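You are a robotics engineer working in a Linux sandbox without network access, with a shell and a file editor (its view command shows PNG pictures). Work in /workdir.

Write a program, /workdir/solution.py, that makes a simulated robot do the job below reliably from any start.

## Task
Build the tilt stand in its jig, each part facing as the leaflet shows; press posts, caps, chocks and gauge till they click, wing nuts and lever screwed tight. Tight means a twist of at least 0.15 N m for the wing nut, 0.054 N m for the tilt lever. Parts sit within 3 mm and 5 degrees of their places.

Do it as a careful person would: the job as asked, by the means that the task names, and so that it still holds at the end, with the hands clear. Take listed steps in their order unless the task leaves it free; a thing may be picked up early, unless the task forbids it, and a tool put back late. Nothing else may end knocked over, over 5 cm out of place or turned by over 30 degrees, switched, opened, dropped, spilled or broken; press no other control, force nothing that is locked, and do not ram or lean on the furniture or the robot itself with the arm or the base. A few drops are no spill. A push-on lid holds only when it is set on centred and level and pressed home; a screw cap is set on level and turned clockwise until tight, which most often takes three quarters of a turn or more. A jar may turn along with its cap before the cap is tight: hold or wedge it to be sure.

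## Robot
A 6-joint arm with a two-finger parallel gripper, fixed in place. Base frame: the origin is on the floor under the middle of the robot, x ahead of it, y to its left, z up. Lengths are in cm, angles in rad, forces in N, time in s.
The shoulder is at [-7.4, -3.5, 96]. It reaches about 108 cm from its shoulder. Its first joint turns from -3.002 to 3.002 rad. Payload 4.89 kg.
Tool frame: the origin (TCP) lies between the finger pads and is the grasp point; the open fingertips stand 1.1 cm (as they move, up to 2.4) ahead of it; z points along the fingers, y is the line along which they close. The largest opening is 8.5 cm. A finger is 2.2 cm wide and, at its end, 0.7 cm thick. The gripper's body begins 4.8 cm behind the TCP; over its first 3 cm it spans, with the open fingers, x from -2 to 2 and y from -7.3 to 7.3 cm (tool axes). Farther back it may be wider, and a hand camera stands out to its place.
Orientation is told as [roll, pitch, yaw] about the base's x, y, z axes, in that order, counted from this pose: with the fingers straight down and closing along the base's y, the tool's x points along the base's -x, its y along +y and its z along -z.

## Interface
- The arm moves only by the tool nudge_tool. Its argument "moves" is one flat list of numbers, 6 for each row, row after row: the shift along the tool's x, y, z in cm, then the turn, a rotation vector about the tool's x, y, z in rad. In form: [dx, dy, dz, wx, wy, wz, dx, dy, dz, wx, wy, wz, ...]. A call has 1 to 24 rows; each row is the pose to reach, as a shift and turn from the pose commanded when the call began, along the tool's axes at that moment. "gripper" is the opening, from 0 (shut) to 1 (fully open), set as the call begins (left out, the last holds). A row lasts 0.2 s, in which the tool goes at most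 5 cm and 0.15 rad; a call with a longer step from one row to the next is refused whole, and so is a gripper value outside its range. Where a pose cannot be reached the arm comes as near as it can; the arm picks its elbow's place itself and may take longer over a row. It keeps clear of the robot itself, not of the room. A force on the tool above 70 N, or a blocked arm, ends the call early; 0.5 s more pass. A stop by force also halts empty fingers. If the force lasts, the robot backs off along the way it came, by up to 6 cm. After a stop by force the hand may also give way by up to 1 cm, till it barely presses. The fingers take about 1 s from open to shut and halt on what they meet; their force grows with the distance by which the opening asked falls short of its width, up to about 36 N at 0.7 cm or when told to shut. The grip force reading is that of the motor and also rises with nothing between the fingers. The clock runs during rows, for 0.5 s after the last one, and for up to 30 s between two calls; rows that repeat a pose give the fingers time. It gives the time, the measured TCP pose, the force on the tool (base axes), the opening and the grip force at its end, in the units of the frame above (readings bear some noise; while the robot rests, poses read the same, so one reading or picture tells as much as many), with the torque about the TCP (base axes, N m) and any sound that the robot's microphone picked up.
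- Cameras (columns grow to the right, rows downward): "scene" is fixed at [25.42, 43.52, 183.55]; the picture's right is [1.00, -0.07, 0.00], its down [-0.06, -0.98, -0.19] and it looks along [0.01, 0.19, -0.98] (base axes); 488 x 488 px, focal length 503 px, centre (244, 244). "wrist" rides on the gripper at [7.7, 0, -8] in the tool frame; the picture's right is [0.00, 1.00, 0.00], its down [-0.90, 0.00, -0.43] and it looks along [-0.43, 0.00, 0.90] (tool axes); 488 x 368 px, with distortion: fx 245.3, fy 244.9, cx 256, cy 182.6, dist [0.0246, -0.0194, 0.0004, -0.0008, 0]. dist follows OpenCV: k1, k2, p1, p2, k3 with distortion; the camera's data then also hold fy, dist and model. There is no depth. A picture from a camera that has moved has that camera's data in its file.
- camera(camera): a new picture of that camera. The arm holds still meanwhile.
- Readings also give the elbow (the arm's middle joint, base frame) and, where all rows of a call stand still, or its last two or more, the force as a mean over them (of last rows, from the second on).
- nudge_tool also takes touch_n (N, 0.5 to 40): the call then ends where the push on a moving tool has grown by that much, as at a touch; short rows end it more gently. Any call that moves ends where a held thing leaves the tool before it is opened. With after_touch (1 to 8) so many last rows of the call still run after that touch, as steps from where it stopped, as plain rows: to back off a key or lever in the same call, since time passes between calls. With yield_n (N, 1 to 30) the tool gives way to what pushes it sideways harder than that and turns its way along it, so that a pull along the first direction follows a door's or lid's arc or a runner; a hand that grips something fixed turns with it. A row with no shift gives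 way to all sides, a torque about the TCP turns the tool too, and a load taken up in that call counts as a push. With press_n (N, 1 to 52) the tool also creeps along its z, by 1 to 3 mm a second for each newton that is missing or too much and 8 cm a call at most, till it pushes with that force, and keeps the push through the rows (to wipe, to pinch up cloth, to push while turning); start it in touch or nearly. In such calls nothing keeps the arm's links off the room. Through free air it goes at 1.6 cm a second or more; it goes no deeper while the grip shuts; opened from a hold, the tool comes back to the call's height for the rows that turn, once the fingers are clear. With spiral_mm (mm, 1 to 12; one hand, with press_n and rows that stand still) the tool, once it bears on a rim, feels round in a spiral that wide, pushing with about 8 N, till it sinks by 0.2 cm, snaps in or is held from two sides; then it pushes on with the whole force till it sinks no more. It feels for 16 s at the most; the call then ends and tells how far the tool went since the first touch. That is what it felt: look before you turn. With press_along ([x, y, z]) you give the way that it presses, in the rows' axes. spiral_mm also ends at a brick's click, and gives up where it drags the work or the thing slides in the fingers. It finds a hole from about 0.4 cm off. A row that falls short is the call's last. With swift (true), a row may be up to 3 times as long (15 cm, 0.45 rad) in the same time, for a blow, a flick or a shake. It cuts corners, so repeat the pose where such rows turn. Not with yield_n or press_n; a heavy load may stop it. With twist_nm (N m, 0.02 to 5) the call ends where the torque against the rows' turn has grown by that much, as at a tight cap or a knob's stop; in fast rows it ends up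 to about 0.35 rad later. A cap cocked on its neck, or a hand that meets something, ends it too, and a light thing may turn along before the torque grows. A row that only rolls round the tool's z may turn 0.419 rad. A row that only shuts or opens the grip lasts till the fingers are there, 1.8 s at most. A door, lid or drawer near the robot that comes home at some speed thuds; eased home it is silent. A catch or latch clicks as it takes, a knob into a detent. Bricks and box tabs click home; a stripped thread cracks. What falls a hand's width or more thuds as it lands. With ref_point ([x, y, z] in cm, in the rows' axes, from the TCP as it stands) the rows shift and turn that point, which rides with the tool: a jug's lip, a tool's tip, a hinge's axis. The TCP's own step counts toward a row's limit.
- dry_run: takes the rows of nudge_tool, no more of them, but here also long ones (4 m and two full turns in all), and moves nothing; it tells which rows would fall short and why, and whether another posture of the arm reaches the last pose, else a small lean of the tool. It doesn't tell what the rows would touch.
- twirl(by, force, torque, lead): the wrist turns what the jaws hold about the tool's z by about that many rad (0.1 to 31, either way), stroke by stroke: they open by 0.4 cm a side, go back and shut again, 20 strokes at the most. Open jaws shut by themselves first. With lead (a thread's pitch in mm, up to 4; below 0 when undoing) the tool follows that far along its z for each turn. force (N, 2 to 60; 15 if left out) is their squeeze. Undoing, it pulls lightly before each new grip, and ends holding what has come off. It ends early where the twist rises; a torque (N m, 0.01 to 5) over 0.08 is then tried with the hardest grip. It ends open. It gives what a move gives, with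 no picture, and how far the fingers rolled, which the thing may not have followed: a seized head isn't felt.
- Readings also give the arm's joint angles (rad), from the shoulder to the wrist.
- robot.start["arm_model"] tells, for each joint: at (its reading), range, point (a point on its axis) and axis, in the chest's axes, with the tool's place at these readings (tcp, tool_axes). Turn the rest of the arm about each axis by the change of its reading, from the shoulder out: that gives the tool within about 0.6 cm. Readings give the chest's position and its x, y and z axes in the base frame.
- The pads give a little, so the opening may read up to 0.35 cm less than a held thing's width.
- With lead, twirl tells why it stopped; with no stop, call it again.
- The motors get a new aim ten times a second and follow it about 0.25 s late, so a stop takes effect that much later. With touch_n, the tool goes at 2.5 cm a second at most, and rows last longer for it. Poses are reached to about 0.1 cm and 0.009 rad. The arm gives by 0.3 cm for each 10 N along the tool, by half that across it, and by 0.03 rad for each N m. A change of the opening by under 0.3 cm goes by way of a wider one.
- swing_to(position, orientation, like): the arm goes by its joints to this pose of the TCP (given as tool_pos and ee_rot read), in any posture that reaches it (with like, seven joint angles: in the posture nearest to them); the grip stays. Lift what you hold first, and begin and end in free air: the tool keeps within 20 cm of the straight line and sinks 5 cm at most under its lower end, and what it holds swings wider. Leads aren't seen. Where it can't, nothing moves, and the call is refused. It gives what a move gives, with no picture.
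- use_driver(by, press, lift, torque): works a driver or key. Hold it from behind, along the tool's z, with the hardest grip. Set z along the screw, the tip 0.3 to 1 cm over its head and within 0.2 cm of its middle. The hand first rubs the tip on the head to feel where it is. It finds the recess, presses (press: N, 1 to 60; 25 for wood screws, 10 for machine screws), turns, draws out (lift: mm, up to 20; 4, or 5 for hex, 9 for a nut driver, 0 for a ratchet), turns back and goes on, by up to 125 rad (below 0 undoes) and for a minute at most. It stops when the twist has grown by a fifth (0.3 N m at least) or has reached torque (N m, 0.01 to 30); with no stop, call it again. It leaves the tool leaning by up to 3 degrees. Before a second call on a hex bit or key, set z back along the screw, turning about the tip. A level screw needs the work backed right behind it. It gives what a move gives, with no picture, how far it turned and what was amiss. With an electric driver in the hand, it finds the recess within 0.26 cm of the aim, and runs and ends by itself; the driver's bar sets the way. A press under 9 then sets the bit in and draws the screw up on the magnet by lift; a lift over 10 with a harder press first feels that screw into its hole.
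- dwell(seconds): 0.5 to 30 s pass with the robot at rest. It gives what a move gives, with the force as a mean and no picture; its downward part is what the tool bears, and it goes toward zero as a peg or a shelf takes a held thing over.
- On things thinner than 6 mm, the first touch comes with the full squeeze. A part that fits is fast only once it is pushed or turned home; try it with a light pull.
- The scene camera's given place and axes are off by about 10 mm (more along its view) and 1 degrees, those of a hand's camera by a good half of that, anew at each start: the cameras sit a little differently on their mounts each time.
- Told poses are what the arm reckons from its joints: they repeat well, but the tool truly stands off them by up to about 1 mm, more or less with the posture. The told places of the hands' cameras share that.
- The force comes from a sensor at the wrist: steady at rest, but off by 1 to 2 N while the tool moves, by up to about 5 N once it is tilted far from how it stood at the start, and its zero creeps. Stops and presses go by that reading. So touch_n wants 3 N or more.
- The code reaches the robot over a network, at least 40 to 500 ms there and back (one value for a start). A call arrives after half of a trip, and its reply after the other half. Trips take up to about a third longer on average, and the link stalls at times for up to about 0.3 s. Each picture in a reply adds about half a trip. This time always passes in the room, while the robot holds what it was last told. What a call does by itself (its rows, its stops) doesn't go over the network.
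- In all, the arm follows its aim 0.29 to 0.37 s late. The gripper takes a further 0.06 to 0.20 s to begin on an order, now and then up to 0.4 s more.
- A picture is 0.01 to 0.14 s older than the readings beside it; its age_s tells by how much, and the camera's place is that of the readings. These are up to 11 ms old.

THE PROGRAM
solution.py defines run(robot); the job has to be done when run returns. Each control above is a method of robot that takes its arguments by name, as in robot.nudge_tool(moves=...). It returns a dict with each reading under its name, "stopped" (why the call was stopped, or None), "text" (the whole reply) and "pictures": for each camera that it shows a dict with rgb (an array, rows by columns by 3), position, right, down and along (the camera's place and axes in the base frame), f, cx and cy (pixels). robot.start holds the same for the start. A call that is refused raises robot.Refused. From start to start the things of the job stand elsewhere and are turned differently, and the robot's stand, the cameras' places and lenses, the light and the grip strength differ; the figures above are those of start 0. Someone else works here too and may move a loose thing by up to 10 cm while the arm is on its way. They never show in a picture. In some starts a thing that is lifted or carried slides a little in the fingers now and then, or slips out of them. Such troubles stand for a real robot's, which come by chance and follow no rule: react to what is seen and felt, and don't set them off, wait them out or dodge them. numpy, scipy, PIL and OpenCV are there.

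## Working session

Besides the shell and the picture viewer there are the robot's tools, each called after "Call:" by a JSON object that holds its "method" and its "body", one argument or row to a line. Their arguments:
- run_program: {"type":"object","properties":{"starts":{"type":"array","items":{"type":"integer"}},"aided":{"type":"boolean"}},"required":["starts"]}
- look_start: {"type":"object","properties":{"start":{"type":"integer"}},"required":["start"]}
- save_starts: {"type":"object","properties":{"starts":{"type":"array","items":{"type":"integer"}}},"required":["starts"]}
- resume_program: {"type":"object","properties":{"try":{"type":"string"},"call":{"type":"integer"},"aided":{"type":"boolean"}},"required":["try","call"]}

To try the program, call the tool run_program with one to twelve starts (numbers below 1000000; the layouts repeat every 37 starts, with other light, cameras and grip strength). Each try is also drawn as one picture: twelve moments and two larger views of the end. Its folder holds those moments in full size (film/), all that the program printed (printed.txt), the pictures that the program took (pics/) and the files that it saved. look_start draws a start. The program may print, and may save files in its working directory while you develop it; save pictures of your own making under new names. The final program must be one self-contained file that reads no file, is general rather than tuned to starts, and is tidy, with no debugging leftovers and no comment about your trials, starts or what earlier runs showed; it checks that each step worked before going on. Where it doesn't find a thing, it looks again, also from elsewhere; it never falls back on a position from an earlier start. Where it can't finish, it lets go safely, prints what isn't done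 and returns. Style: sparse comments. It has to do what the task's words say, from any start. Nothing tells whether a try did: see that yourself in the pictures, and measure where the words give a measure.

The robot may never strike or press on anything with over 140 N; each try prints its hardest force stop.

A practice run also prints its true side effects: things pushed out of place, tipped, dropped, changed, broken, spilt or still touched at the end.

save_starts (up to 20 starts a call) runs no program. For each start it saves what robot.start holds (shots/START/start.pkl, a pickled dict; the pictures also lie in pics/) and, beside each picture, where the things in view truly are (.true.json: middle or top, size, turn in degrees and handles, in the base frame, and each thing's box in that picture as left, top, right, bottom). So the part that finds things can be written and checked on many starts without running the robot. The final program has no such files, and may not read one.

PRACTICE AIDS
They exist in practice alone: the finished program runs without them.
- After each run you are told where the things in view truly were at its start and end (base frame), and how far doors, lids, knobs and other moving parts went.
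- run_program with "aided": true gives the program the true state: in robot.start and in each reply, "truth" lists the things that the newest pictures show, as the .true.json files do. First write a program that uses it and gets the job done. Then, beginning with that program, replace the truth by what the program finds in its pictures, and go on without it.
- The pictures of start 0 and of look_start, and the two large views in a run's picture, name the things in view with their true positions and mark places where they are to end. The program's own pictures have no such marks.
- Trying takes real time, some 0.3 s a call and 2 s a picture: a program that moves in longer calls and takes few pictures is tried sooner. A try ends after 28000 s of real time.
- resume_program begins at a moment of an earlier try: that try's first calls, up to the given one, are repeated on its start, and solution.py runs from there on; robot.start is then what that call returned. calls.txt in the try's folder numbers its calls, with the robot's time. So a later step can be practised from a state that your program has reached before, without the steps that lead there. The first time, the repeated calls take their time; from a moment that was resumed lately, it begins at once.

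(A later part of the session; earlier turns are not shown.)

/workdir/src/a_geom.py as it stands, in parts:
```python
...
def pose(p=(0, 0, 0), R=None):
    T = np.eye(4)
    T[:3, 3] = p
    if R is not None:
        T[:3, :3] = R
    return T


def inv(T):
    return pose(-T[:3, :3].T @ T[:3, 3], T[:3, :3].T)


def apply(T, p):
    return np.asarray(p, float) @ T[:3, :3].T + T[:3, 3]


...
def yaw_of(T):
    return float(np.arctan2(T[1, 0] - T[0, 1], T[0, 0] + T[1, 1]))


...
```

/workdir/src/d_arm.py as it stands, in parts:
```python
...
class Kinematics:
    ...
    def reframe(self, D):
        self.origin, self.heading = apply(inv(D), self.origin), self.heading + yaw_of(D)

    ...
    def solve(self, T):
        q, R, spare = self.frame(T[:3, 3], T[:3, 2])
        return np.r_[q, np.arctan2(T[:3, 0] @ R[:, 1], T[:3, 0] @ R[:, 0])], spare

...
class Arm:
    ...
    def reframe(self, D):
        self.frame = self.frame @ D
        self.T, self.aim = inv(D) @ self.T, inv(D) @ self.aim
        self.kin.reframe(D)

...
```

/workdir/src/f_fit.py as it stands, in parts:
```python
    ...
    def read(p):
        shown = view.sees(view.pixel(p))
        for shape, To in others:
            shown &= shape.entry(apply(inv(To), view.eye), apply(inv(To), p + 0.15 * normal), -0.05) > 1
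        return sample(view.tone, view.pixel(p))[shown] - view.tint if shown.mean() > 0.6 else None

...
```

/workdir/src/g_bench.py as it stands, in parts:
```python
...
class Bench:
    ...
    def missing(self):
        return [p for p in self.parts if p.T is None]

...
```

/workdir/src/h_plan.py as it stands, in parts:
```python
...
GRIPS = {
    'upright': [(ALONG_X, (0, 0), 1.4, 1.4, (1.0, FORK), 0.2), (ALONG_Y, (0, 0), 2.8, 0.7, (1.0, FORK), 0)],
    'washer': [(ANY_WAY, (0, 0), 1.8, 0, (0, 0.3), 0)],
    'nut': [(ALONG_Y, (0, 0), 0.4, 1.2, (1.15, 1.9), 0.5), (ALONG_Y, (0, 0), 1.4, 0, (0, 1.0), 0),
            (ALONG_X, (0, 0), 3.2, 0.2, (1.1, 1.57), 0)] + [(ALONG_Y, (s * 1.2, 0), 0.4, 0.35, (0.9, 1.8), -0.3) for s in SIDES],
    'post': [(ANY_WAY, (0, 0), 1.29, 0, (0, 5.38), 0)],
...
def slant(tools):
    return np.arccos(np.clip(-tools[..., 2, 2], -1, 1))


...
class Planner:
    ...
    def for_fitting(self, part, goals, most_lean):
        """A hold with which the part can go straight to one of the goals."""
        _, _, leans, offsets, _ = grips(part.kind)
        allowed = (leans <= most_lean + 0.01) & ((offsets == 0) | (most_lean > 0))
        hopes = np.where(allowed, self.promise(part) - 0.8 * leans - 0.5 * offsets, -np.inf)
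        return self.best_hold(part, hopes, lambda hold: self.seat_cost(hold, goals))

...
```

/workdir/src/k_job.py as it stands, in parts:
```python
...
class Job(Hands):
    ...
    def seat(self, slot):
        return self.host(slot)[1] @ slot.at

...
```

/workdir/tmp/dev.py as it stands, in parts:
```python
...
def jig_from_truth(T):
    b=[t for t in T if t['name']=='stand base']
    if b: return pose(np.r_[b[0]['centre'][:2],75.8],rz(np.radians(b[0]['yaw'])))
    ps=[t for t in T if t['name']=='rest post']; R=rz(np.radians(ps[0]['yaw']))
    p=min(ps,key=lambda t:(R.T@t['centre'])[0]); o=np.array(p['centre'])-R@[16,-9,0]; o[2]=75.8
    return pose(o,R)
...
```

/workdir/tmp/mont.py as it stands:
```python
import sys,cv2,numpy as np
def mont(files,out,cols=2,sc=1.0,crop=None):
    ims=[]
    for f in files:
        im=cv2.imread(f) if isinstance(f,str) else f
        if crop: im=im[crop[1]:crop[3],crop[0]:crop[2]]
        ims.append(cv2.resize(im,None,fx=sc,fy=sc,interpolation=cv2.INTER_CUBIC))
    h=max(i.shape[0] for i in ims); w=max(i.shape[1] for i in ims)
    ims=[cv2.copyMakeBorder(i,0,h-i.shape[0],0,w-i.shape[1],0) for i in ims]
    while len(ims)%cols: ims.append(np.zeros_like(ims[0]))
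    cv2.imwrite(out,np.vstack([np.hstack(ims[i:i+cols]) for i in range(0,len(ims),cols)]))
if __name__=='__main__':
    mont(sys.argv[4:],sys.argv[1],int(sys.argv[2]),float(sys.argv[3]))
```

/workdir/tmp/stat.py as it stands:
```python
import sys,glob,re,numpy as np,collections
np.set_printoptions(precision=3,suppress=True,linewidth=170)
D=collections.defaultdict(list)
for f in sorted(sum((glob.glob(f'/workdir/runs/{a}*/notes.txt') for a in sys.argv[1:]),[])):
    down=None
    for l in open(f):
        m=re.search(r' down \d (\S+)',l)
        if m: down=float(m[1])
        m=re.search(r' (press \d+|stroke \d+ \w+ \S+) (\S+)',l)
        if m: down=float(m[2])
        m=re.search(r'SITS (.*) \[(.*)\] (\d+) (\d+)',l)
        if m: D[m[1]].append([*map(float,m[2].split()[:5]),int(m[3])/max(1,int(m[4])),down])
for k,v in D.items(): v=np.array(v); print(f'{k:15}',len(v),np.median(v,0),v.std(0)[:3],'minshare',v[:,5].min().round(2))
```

```bash
cd /workdir && ls shots/0 shots/0/pics && cat >> tmp/dev.py <<'E'
def shot_job(s):
    st=pickle.load(open(f'/workdir/shots/{s}/start.pkl','rb')); tr=json.load(open(glob.glob(f'/workdir/shots/{s}/pics/*scene.true.json')[0]))
    tr=tr if isinstance(tr,list) else tr['things']
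    class R: start=st
    j=Job(R()); J=jig_from_truth(tr); j.arm.reframe(J); j.truth=tr; return j,J
E
cat > tmp/t.py <<'E'
exec(open('/workdir/tmp/dev.py').read())
for s in range(37):
    j,J=shot_job(s)
    t=[t for t in j.truth if t['name']=='tilt platform']
    c=apply(inv(J),t[0]['centre']) if t else None
    print(s,j.arm.kin.origin.round(0),c.round(1) if t else None,t and (t[0]['yaw']-round(np.degrees(yaw_of(J))),t[0]['tilt']),end=' ')
    P=j.bench.parts[0]; P.T=pose((20.5,10.5,1.45))
    for sl in j.slots[:8]:
        p=next(p for p in j.bench.missing() if p.kind==sl.kind); p.T=j.seat(sl); p.fitted=True
    GRIPS['platform']=GRIPS['platform'][:1]
    h=j.plan.for_fitting(P,[j.seat(j.slots[8])],1.35)
    print(h and (round(h.value,2),round(slant(P.T@h.G),2),h.G[:3,3].round(2),round(j.arm.kin.solve(P.T@h.G)[1],1)))
E
python3 tmp/t.py
```

```text
shots/0:
pics
start.pkl

shots/0/pics:
000_scene.json
000_scene.png
000_scene.true.json
000_wrist.json
000_wrist.png
000_wrist.true.json
0 [-23. -71.  20.] [21.3  8.9  2.2] (0.0, 0) (np.float64(-0.48), np.float64(0.65), array([-1.65,  4.9 ,  3.68]), np.float64(1.1))
1 [-30. -72.  20.] [21.3  8.9  2.2] (0.0, 0) None
2 [-30. -62.  20.] [21.3  8.8  2.2] (0.0, 0) (np.float64(0.22), np.float64(0.13), array([-0.28,  4.9 ,  3.66]), np.float64(1.5))
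3 [-30. -62.  20.] [21.3  8.9  2.2] (0.0, 0) (np.float64(0.22), np.float64(0.13), array([-0.28,  4.9 ,  3.66]), np.float64(1.6))
4 [-20. -62.  20.] [21.3  8.8  2.2] (0.0, 0) (np.float64(0.38), np.float64(0.0), array([-0.  ,  4.9 ,  3.56]), np.float64(4.7))
5 [-25. -67.  20.] [21.3  8.8  2.2] (0.0, 0) (np.float64(0.03), np.float64(0.26), array([-0.58,  4.9 ,  3.71]), np.float64(1.1))
6 [-25. -67.  20.] [21.3  8.9  2.2] (0.0, 0) (np.float64(0.03), np.float64(0.26), array([-0.58,  4.9 ,  3.71]), np.float64(1.1))
7 [-25. -62.  20.] [21.4  8.9  2.2] (0.0, 0) (np.float64(0.38), np.float64(0.0), array([-0.  ,  4.9 ,  3.56]), np.float64(2.3))
8 [-30. -62.  20.] [21.3  8.8  2.2] (0.0, 0) (np.float64(0.22), np.float64(0.13), array([-0.28,  4.9 ,  3.66]), np.float64(1.5))
9 [-25. -72.  20.] [21.4  9.   2.2] (0.0, 0) (np.float64(-1.27), np.float64(0.92), array([-2.67,  4.9 ,  3.58]), np.float64(0.8))
10 [-15. -72.  20.] [26.5  7.   2. ] (-81.0, 14) (np.float64(-0.12), np.float64(0.39), array([-0.94,  4.9 ,  3.8 ]), np.float64(1.1))
11 [-28. -66.  20.] [21.3  8.9  2.2] (0.0, 0) (np.float64(-0.12), np.float64(0.39), array([-0.94,  4.9 ,  3.8 ]), np.float64(1.9))
12 [-20. -67.  20.] [21.4  8.9  2.2] (0.0, 0) (np.float64(0.22), np.float64(0.13), array([-0.28,  4.9 ,  3.66]), np.float64(1.8))
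13 [-28. -62.  20.] [21.3  8.9  2.2] (0.0, 0) (np.float64(0.38), np.float64(0.0), array([-0.  ,  4.9 ,  3.56]), np.float64(1.3))
14 [-33. -71.  20.] [21.3  8.9  2.2] (0.0, 0) None
15 [-25. -72.  20.] [21.4  9.   2.2] (0.0, 0) (np.float64(-1.27), np.float64(0.92), array([-2.67,  4.9 ,  3.58]), np.float64(0.7))
16 [-30. -62.  20.] [26.   4.3  2. ] (186.0, 6) (np.float64(0.22), np.float64(0.13), array([-0.28,  4.9 ,  3.66]), np.float64(1.5))
17 [-20. -67.  20.] [23.3  8.1  2.2] (7.0, 0) (np.float64(0.22), np.float64(0.13), array([-0.28,  4.9 ,  3.66]), np.float64(1.8))
18 [-28. -72.  20.] [21.3  8.9  2.2] (0.0, 0) (np.float64(-2.76), np.float64(0.92), array([-3.78,  4.9 ,  3.42]), np.float64(0.7))
19 [-15. -72.  20.] [21.3  8.9  2.2] (0.0, 0) (np.float64(-0.12), np.float64(0.39), array([-0.94,  4.9 ,  3.8 ]), np.float64(1.1))
20 [-30. -72.  20.] [21.4  8.9  2.2] (0.0, 0) None
21 [-30. -72.  20.] [21.4  8.9  2.2] (0.0, 0) None
22 [-25. -62.  20.] [21.3  8.9  2.2] (0.0, 0) (np.float64(0.38), np.float64(0.0), array([-0.  ,  4.9 ,  3.56]), np.float64(2.3))
23 [-28. -66.  20.] [21.3  8.9  2.2] (0.0, 0) (np.float64(-0.12), np.float64(0.39), array([-0.94,  4.9 ,  3.8 ]), np.float64(1.9))
24 [-33. -57.  20.] [21.3  8.9  2.2] (0.0, 0) (np.float64(0.38), np.float64(0.0), array([-0.  ,  4.9 ,  3.56]), np.float64(2.6))
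25 [-15. -62.  20.] [21.3  8.8  2.2] (0.0, 0) (np.float64(0.38), np.float64(0.0), array([-0.  ,  4.9 ,  3.56]), np.float64(6.9))
26 [-33. -66.  20.] [21.3  8.9  2.2] (0.0, 0) (np.float64(-0.31), np.float64(0.52), array([-1.3 ,  4.9 ,  3.77]), np.float64(1.0))
27 [-30. -57.  20.] [21.3  9.   2.2] (0.0, 0) (np.float64(0.38), np.float64(0.0), array([-0.  ,  4.9 ,  3.56]), np.float64(3.9))
28 [-20. -62.  20.] [21.3  8.8  2.2] (0.0, 0) (np.float64(0.38), np.float64(0.0), array([-0.  ,  4.9 ,  3.56]), np.float64(4.7))
29 [-15. -67.  20.] [24.   7.6  2.2] (10.0, 0) (np.float64(0.38), np.float64(0.0), array([-0.  ,  4.9 ,  3.56]), np.float64(2.3))
30 [-33. -62.  20.] [21.3  8.9  2.2] (0.0, 0) (np.float64(0.03), np.float64(0.26), array([-0.58,  4.9 ,  3.71]), np.float64(2.3))
31 [-33. -66.  20.] [21.3  8.9  2.2] (0.0, 0) (np.float64(-0.31), np.float64(0.52), array([-1.3 ,  4.9 ,  3.77]), np.float64(1.0))
32 [-33. -71.  20.] [21.3  8.9  2.2] (0.0, 0) None
33 [-20. -52.  20.] [21.4  8.9  2.2] (0.0, 0) (np.float64(0.38), np.float64(0.0), array([-0.  ,  4.9 ,  3.56]), np.float64(13.5))
34 [-20. -57.  20.] [21.3  8.9  2.2] (0.0, 0) (np.float64(0.38), np.float64(0.0), array([-0.  ,  4.9 ,  3.56]), np.float64(9.2))
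35 [-23. -57.  20.] [21.3  8.9  2.2] (0.0, 0) (np.float64(0.38), np.float64(0.0), array([-0.  ,  4.9 ,  3.56]), np.float64(8.2))
36 [-25. -52.  20.] [21.2  8.9  2.2] (0.0, 0) (np.float64(0.38), np.float64(0.0), array([-0.  ,  4.9 ,  3.56]), np.float64(10.8))
```

```bash
cd /workdir && for r in 3 23 4 30 7 10 14; do echo == $r; grep -E "stroke|tighten|twist|STRIP|started" runs/014_start$r/notes.txt | grep -v "> " | awk '{ if($3=="tighten") printf "t%s:%s ",$4,$NF; else if($3=="stroke") printf "\nS%s %s r%s h%s o%s fz%s tz%s ",$4,$5,$6,$7,$8,$11,$NF; else if ($3=="started") printf "\nstarted h%s fz%s tz%s",$4,$7,$NF; else {$1="";$2=""; printf "\n%s\n",$0} }' | tr -d '[]' | grep -v '^$' | cut -c1-260; done
```

```text
== 3
started h0.247 fz2.6 tz0.03
S0 False r2.947 h-0.004 o2.2 fz-0 tz0.03 
S1 False r2.943 h-0.104 o2.24 fz0 tz0.02 
S2 False r2.949 h-0.204 o2.24 fz0.4 tz0.02 
S3 True r-1.767 h-0.214 o2.24 fz-0.1 tz-0.03 t-1.709:0.05 t-1.639:0.07 t-1.566:0.07 t-1.502:0.1 
  twist 0.1 0.08 0.08 0 0.01 0 -0
t-1.433:0.13 
  twist 0.13 0.12 0.12 0 0.01 0 -0
  STRIP lever 0.23 0.17 0.24 0.28 0.19 0.11 0.34 0.24 0.17 0.24 0.25 0.19 0.14 0.3 0.23 0.15 0.24 0.26 0.16 0.13 0.32 0.23 0.15 0.25 0.27 0.19 0.1 0.32 0.23 0.18
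== 23
started h0.21 fz2.7 tz-0.02
S0 False r2.942 h0 o2.2 fz-0.2 tz0 
S1 False r2.944 h-0.08 o2.2 fz-0.6 tz-0.01 
S2 False r2.944 h-0.181 o2.24 fz-0.7 tz-0.01 
S3 True r-1.499 h-0.23 o2.24 fz-0.2 tz-0.01 t-1.485:0.04 t-1.421:0.04 t-1.349:0.06 t-1.278:0.05 t-1.206:0.07 
  twist 0.07 0.06 0.06 0 -0.02 -0.04 -0.02
t-1.137:0.16 
  twist 0.16 0.13 0.12 0 -0.02 -0.04 -0.02
  STRIP lever 0.34 0.21 0.17 0.26 0.32 0.19 0.14 0.37 0.28 0.16 0.31 0.31 0.22 0.17 0.33 0.25 0.15 0.3 0.29 0.21 0.15 0.37 0.24 0.17 0.28 0.33 0.21 0.14 0.36 0.25
== 4
started h0.585 fz2.6 tz-0.01
S0 False r2.951 h0.384 o0.4 fz-0.1 tz0.04 
S1 False r2.95 h0.255 o0.4 fz0.6 tz0.04 
S2 False r2.951 h0.175 o0.4 fz-0 tz0.04 
S3 False r2.946 h0.135 o0.4 fz0.1 tz0.02 
S4 False r2.946 h0.015 o0.4 fz0.6 tz0.04 
S5 True r-2.821 h0.005 o0.4 fz0.7 tz-0.09 t-2.772:0.1 t-2.702:0.11 t-2.637:0.14 t-2.565:0.17 t-2.494:0.23 t-2.431:0.25 
  twist 0.25 0.21 0.15 0 0.03 0.01 0.03 0.01 0.02
t-2.36:0.3 
  twist 0.3 0.23 0.19 0 0.03 0.01 0.03 0.01 0.02
  STRIP left wing nut 0.41 0.54 0.61 0.75 0.76 0.82 0.92 0.91 0.96 1.09 1.18 1.28 1.36 1.4 0.81 0.72 0.06 0.03 0.01 0.02 0.15 0.14 0.08 0.03 -0.04 -0.07 -0.1 -0.17 -0.19 -0.2
== 30
started h0.57 fz3.8 tz0.06
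S0 False r2.95 h0.33 o0.41 fz-0 tz0.05 
S1 False r2.942 h0.24 o0.41 fz-0.2 tz0.04 
S2 False r2.946 h0.12 o0.41 fz-0.5 tz0.05 
S3 False r2.941 h0.02 o0.41 fz-1.1 tz0.06 
S4 False r2.947 h-0.05 o0.41 fz-0.8 tz0.06 
S5 True r-2.661 h-0.06 o0.41 fz-0.4 tz-0.16 t-2.619:0.17 t-2.553:0.21 t-2.479:0.26 t-2.413:0.3 
  twist 0.3 0.2 0.17 0.02 0.04 0.04 0.04 0.06 0.04
t-2.345:0.33 
  twist 0.33 0.25 0.2 0.02 0.04 0.04 0.04 0.06 0.04
started h0.566 fz3.5 tz0.06
S0 False r2.94 h0.266 o0.41 fz-0.1 tz0.07 
S1 False r2.942 h0.186 o0.41 fz-0.3 tz0.07 
S2 False r2.943 h0.106 o0.41 fz-0.5 tz0.06 
S3 False r2.945 h-0.004 o0.41 fz-0.5 tz0.07 
S4 False r2.946 h-0.054 o0.41 fz-0.2 tz0.07 
S5 True r-2.623 h-0.114 o0.41 fz-0.5 tz-0.14 t-2.595:0.21 t-2.529:0.25 t-2.455:0.31 
  twist 0.31 0.22 0.19 0.04 0.04 0.03 0.04 0.05 0.05
t-2.388:0.34 
  twist 0.34 0.24 0.19 0.04 0.04 0.03 0.04 0.05 0.05
t-2.32:0.35 
  twist 0.35 0.27 0.22 0.04 0.04 0.03 0.04 0.05 0.05
== 7
started h0.296 fz3.2 tz-0.01
S0 False r2.946 h0.126 o2.29 fz0.4 tz-0.02 
S1 False r2.946 h0.056 o2.24 fz0.4 tz0 
S2 False r2.948 h-0.054 o2.2 fz0.4 tz-0.01 
S3 True r-1.723 h-0.044 o2.24 fz-0 tz-0.06 t-1.661:0.04 t-1.591:0.06 t-1.517:0.06 t-1.448:0.07 
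  twist 0.07 0.06 0.05 -0.02 -0.02 -0.02 -0.03
t-1.383:0.2 
  twist 0.2 0.18 0.16 -0.02 -0.02 -0.02 -0.03
== 10
started h0.223 fz1.6 tz-0.01
S0 False r2.956 h0.123 o2.2 fz0.9 tz-0.02 
S1 False r2.949 h0.002 o2.24 fz1.2 tz-0.02 
S2 False r2.951 h-0.107 o2.28 fz0.6 tz0 
S3 True r-1.597 h-0.099 o2.28 fz0.9 tz-0.05 t-1.538:0.03 t-1.464:0.08 t-1.396:0.09 
  twist 0.09 0.08 0.07 0 -0.01 -0.02 -0
t-1.325:0.08 t-1.257:0.23 
  twist 0.23 0.21 0.19 0 -0.01 -0.02 -0
== 14
started h0.262 fz4.3 tz0.02
S0 False r2.943 h-0.008 o2.21 fz0.2 tz0.01 
S1 False r2.947 h-0.038 o2.21 fz-0.3 tz0.03 
S2 False r2.944 h-0.138 o2.24 fz-0.3 tz0.02 
S3 True r-1.778 h-0.138 o2.24 fz-0.4 tz-0.03 t-1.712:0.06 t-1.648:0.07 t-1.579:0.08 t-1.506:0.09 
  twist 0.09 0.05 0.05 0 -0.01 -0.02 0
t-1.438:0.09 
  twist 0.09 0.08 0.08 0 -0.01 -0.02 0
```

```bash
cd /workdir && python3 tmp/stat.py 014 013; grep -h "SITS" runs/014*/notes.txt | grep -E "platform|nut|lever|washer" | cut -d' ' -f4- | sort | awk '{printf "%s | ",$0} NR%2==0{print ""}'; grep -h " down " runs/014*/notes.txt | awk '$6>2 || $6==1' | grep -v "set down" | cut -d' ' -f4- | awk '{printf "%s | ",$0} NR%3==0{print ""}'
```

```text
left upright    10 [0.031 0.021 0.109 0.001 0.    0.816 0.105] [0.025 0.043 0.044] minshare 0.78
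right upright   10 [-0.052  0.026  0.121  0.002  0.001  0.796  0.104] [0.044 0.018 0.044] minshare 0.77
left post       8 [-0.003  0.004 -0.005  0.    -0.001  0.702  0.024] [0.034 0.025 0.02 ] minshare 0.67
right post      8 [-0.027  0.035  0.003  0.001 -0.002  0.724  0.089] [0.034 0.043 0.03 ] minshare 0.59
platform        10 [ 0.026  0.047  0.175 -0.003 -0.001  0.787  0.104] [0.073 0.04  0.069] minshare 0.51
left cap        8 [-0.001  0.017 -0.018  0.     0.     0.854 -0.029] [0.035 0.038 0.069] minshare 0.82
right cap       8 [ 0.038  0.017 -0.031  0.     0.     0.856 -0.028] [0.05  0.052 0.03 ] minshare 0.82
left chock      8 [ 0.018 -0.023  0.034  0.002  0.     0.719  0.009] [0.063 0.032 0.033] minshare 0.57
right chock     8 [ 0.014 -0.03   0.02   0.001  0.     0.733  0.022] [0.062 0.048 0.042] minshare 0.6
gauge           8 [ 0.013 -0.01   0.034  0.     0.001  0.771  0.032] [0.041 0.065 0.028] minshare 0.74
lever           8 [ 0.03   0.077 -0.084 -0.001 -0.002  0.803 -0.122] [0.119 0.121 0.09 ] minshare 0.62
left washer     2 [-0.001  0.011  0.108 -0.001  0.     0.705 -0.056] [0.02  0.007 0.018] minshare 0.66
right washer    2 [ 0.046  0.005  0.144 -0.001 -0.001  0.727 -0.001] [0.014 0.066 0.014] minshare 0.71
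left wing nut   3 [ 0.025  0.018 -0.064 -0.001  0.     0.453  0.005] [0.028 0.005 0.099] minshare 0.41
right wing nut  1 [-0.035 -0.037  0.128 -0.001  0.001  0.796 -0.114] [0. 0. 0.] minshare 0.8
left washer [-0.022 0.004 0.091 -0.001 0 -0] 36 48 | left washer [0.019 0.018 0.126 0 -0 -0] 37 56 | 
left wing nut [0.005 0.012 -0.065 -0.001 0.001 -0.025] 115 282 | left wing nut [0.025 0.024 -0.064 -0 -0 -0.05] 34 75 | 
left wing nut [0.071 0.018 0.146 -0.002 0 0.017] 77 94 | lever [-0.1 0.179 -0.121 -0.001 -0.001 -0.002] 54 68 | 
lever [-0.162 0.178 -0.157 -0.001 -0.002 -0.007] 224 265 | lever [-0.188 0.22 -0.076 -0.002 -0.003 0.002] 67 76 | 
lever [0.001 -0.086 -0.07 0.001 -0 0] 48 77 | lever [0.06 0.052 0.14 -0.001 -0.002 0.001] 62 72 | 
lever [0.064 -0.134 -0.143 -0 0.003 -0.001] 53 68 | lever [0.094 0.102 -0.092 0 0.002 -0.001] 51 72 | 
lever [0.161 0.003 0.005 -0.002 -0.002 0.001] 56 69 | platform [-0.022 0.078 0.198 -0.002 -0.002 0.002] 277 355 | 
platform [-0.032 0.066 0.19 -0.003 -0.007 0.002] 246 394 | platform [-0.059 0.073 0.194 -0.005 -0.002 -0.001] 264 331 | 
platform [-0.065 -0.011 0.021 -0.006 0.012 0.005] 199 390 | platform [-0.07 -0.007 0.314 0.008 0.023 0.005] 876 1620 | 
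platform [0.074 0.025 0.203 0.002 -0.005 0.007] 224 282 | platform [0.079 0.102 0.149 0.003 0.001 -0.002] 236 318 | 
platform [0.093 0.085 0.139 0.001 0 -0.001] 304 371 | platform [0.1 -0.006 0.16 -0.004 -0.002 -0.003] 304 370 | 
platform [0.116 0.028 0.153 -0.003 0.005 -0.012] 344 418 | right washer [0.032 0.07 0.13 -0 -0.001 0.001] 34 48 | 
right washer [0.06 -0.061 0.158 -0.001 0 -0.001] 41 55 | right wing nut [-0.035 -0.037 0.128 -0.001 0.001 0.021] 74 93 | 
0 2.066 2.15 [0.7 -0.9 0.4] [0.065 0.048] | 1 0.064 2.15 [0.1 -0.2 0.6] [-0.034 -0.005] | 0 2.106 2.15 [0.5 -0.7 -0] [-0.01 0.06] | 
1 0.112 2.15 [0.6 0.2 0.9] [-0.092 -0.017] | 0 0.156 1 [2.4 0.701 -1.6] [-0.004 0.039] | 0 0.146 2.15 [-0.424 -0.848 1.1] [0.01 0.028] | 
0 2.16 2.15 [-0 -0.99 1.4] [-0.017 0.036] | 1 0.139 2.15 [-0.354 -0.495 1.2] [-0.028 0.013] | 0 0.123 1 [0.071 -0.354 -1.9] [0.019 0.009] | 
0 0.167 2.15 [0.1 0.1 0.7] [0.018 0.009] | 0 2.17 2.15 [-0.099 0.4 1] [0.069 0.061] | 1 0.095 2.15 [-0.5 0.001 1] [-0.051 -0.01] | 
0 -0.252 1 [0.401 0.399 0.5] [-0.032 0.055] | 0 0.136 1 [-0.3 -0.1 -1.8] [0.037 0.08] | 0 0.061 2.15 [0.4 -0.1 0.4] [0.014 0.074] | 
0 0.12 2.15 [0.1 0.5 0.2] [-0.07 -0.04] | 0 0.784 1 [1.7 0 -1] [-0.031 0.045] | 1 -0.248 1 [1.3 1.7 0.5] [-0.003 -0.085] | 
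0 0.108 2.15 [0.3 -0.2 0.5] [-0.033 0.029] | 0 0.115 2.15 [0.5 -0.4 0.5] [-0.031 0.009] | 0 0.837 1 [0.899 -1.1 -2.1] [-0.029 0.015] | 
1 0.75 1 [0.799 -2.1 -2.2] [0.013 0.012] | 2 0.167 1 [0.6 -1 -1.9] [0.023 0.075] | 0 0.103 2.15 [0.354 0.495 -0.2] [0.028 -0.007] | 
0 0.072 2.15 [0.141 0.566 0.5] [0.008 0.004] | 0 0.1 1 [-0.212 1.061 -1.7] [0.041 0.054] | 0 0.068 2.15 [0.4 -0.6 0.9] [0.001 0.024] | 
0 0.044 2.15 [0.3 -0.5 0.1] [-0.048 0.031] | 0 0.17 2.15 [-0.353 0.071 -0] [0.007 0.027] | 0 0.161 2.15 [-0.425 -0.707 0.3] [-0.01 0.057] | 
0 0.077 1 [0.353 -0.778 -0.9] [0.026 0.018] | 0 0.143 2.15 [0.495 -0.636 1.6] [0.012 -0.015] | 0 0.069 2.15 [0.212 0.212 -0.9] [0.012 -0.055] | 
0 2.124 2.15 [-0.566 -0.142 0] [0.037 0.055] | 1 2.137 2.15 [-0.424 -0.283 -0.1] [0.04 0.052] | 2 0.085 2.15 [0.283 -0.141 0.8] [-0.004 -0.037] | 
0 0.041 2.15 [-0.424 -0 0.7] [0.021 -0.024] | 0 0.92 1 [0.07 0.636 -1.2] [0.016 0.052] | 1 0.108 1 [-0.424 0.141 -1.2] [-0.039 0.033] | 
```

```bash
cd /workdir && for f in runs/01[34]*/notes.txt; do awk '/inspect/{k=$4} / plan /{print k,$4,"v"$9,"sl"$11"/"$12,"w"$5}' $f; done | sort | awk '{k=$1" "$2; a[k]=a[k]" "$3":"$4} END{for(k in a) print k":"a[k]}' | sort | sed 's/\([0-9]\.[0-9][0-9]\)[0-9]/\1/g; s/ v/ /g; s/sl//g'
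```

```text
cap False: -0.49:0.78/0.56 -0.58:0.52/0.13 -0.93:0.52/1.04 -0.95:0.40/1.17 -1.69:0.29/1.08 -1.70:0.31/1.08
cap True: -0.21:0/0.00 -0.24:0.02/0.00 -0.24:0/0.00 -0.24:0/0.00 -0.24:0/0.00 -0.25:0/0.00 -0.26:0/0.00 -0.27:0/0.00 -0.43:0/0.00 -0.43:0/0.00 -0.44:0/0.00 -0.47:0/0.00 -0.47:0.01/0.00 -0.47:0.01/0.00 -0.55:0.02/0.00 -0.62:0.01/0.00 -2.49:1.18/0.39 -2.54:1.17/0.39 -2.96:1.16/0.39 -3.06:1.17/0.39
chock False: -0.66:0.78/0.56 -0.74:0.52/1.04 -1.07:0.26/1.08 -1.30:0/1.15
chock True: -0.18:0/0.00 -0.18:0/0.00 -0.18:0/0.00 -0.18:0/0.00 -0.18:0/0.00 -0.18:0/0.00 -0.18:0/0.00 -0.18:0/0.00 -0.18:0/0.00 -0.18:0/0.00 -0.18:0/0.00 -0.18:0/0.00 -0.18:0/0.00 -0.18:0/0.00 -0.18:0/0.00 -0.21:0.01/0.00 -0.57:0.13/0.12
gauge False: -0.43:0.65/0.91 -0.71:0.78/0.78
gauge True: -0.28:0/0.00 -3.19:1.17/0.39 -3.19:1.17/0.39 -3.19:1.17/0.39 0.04:0.01/0.00 0.05:0/0.00 0.09:0.01/0.00 0.09:0/0.00 0.09:0/0.00 0.09:0/0.00 0.09:0/0.00
lever False: -0.12:0.26/0.26 -4.70:0.58/1.17
lever True: -0.05:0.00/0.00 -0.05:0/0.00 -0.05:0/0.00 -0.05:0/0.00 -0.05:0/0.00 -0.05:0/0.00 -0.05:0/0.00 -0.05:0/0.00
nut False: -0.19:0.34/0.52
nut True: -0.04:0/0 -0.04:0/0 -0.04:0/0 -0.30:0/0 -0.30:0/0 -0.30:0/0 -0.30:0/0 -0.41:0.00/0 -0.87:0/0
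platform True: -0.11:0.39/0.39 -0.13:0.45/0.39 -0.48:0.65/0.65 -0.48:0.65/0.65 -0.97:0.00/0 -0.97:0.00/0 -1.12:0.13/0.13 0.21:0.12/0.13 0.37:0.07/0 0.37:0.00/0 0.37:0.00/0
post True: -0.11:0/0 -0.11:0/0 -0.11:0/0 -0.11:0/0 -0.11:0/0 -0.11:0/0 -0.11:0/0 -0.11:0/0 -0.11:0/0 -0.11:0/0 -0.11:0/0 -0.11:0/0 -0.11:0/0 -0.11:0/0 -0.11:0/0 -0.11:0/0 -0.11:0/0 -0.11:0/0 -0.11:0/0
upright False: -0.84:0.52/1.04
upright True: 0.23:0.24/0 0.23:0.21/0 0.25:0.00/0 0.25:0.00/0 0.25:0.00/0 0.25:0.00/0 0.25:0.00/0 0.25:0.00/0 0.25:0.00/0 0.25:0.00/0 0.25:0.00/0 0.25:0.00/0 0.25:0.00/0 0.25:0.00/0 0.25:0.00/0 0.25:0.00/0 0.25:0.00/0 0.25:0/0 0.25:0/0 0.25:0/0 0.25:0/0 0.25:0/0 0.25:0/0 0.25:0/0 0.25:0/0 0.25:0/0 0.25:0/0 0.25:0/0
washer True: -1.56:0.02/0 -1.59:0.01/0 -1.88:0.02/0 -1.88:0.03/0 -1.89:0.01/0 -1.90:0.02/0 -1.90:0.01/0 -1.91:0.01/0 -1.91:0.00/0 -1.91:0.01/0 -1.92:0.00/0 -1.97:0.01/0 -2.02:0.01/0 -2.02:0.02/0 -2.02:0.01/0 -2.14:0.03/0 -2.16:0.02/0 -2.69:0/0 -2.69:0/0 -2.69:0/0 -2.69:0/0 -2.69:0/0
```

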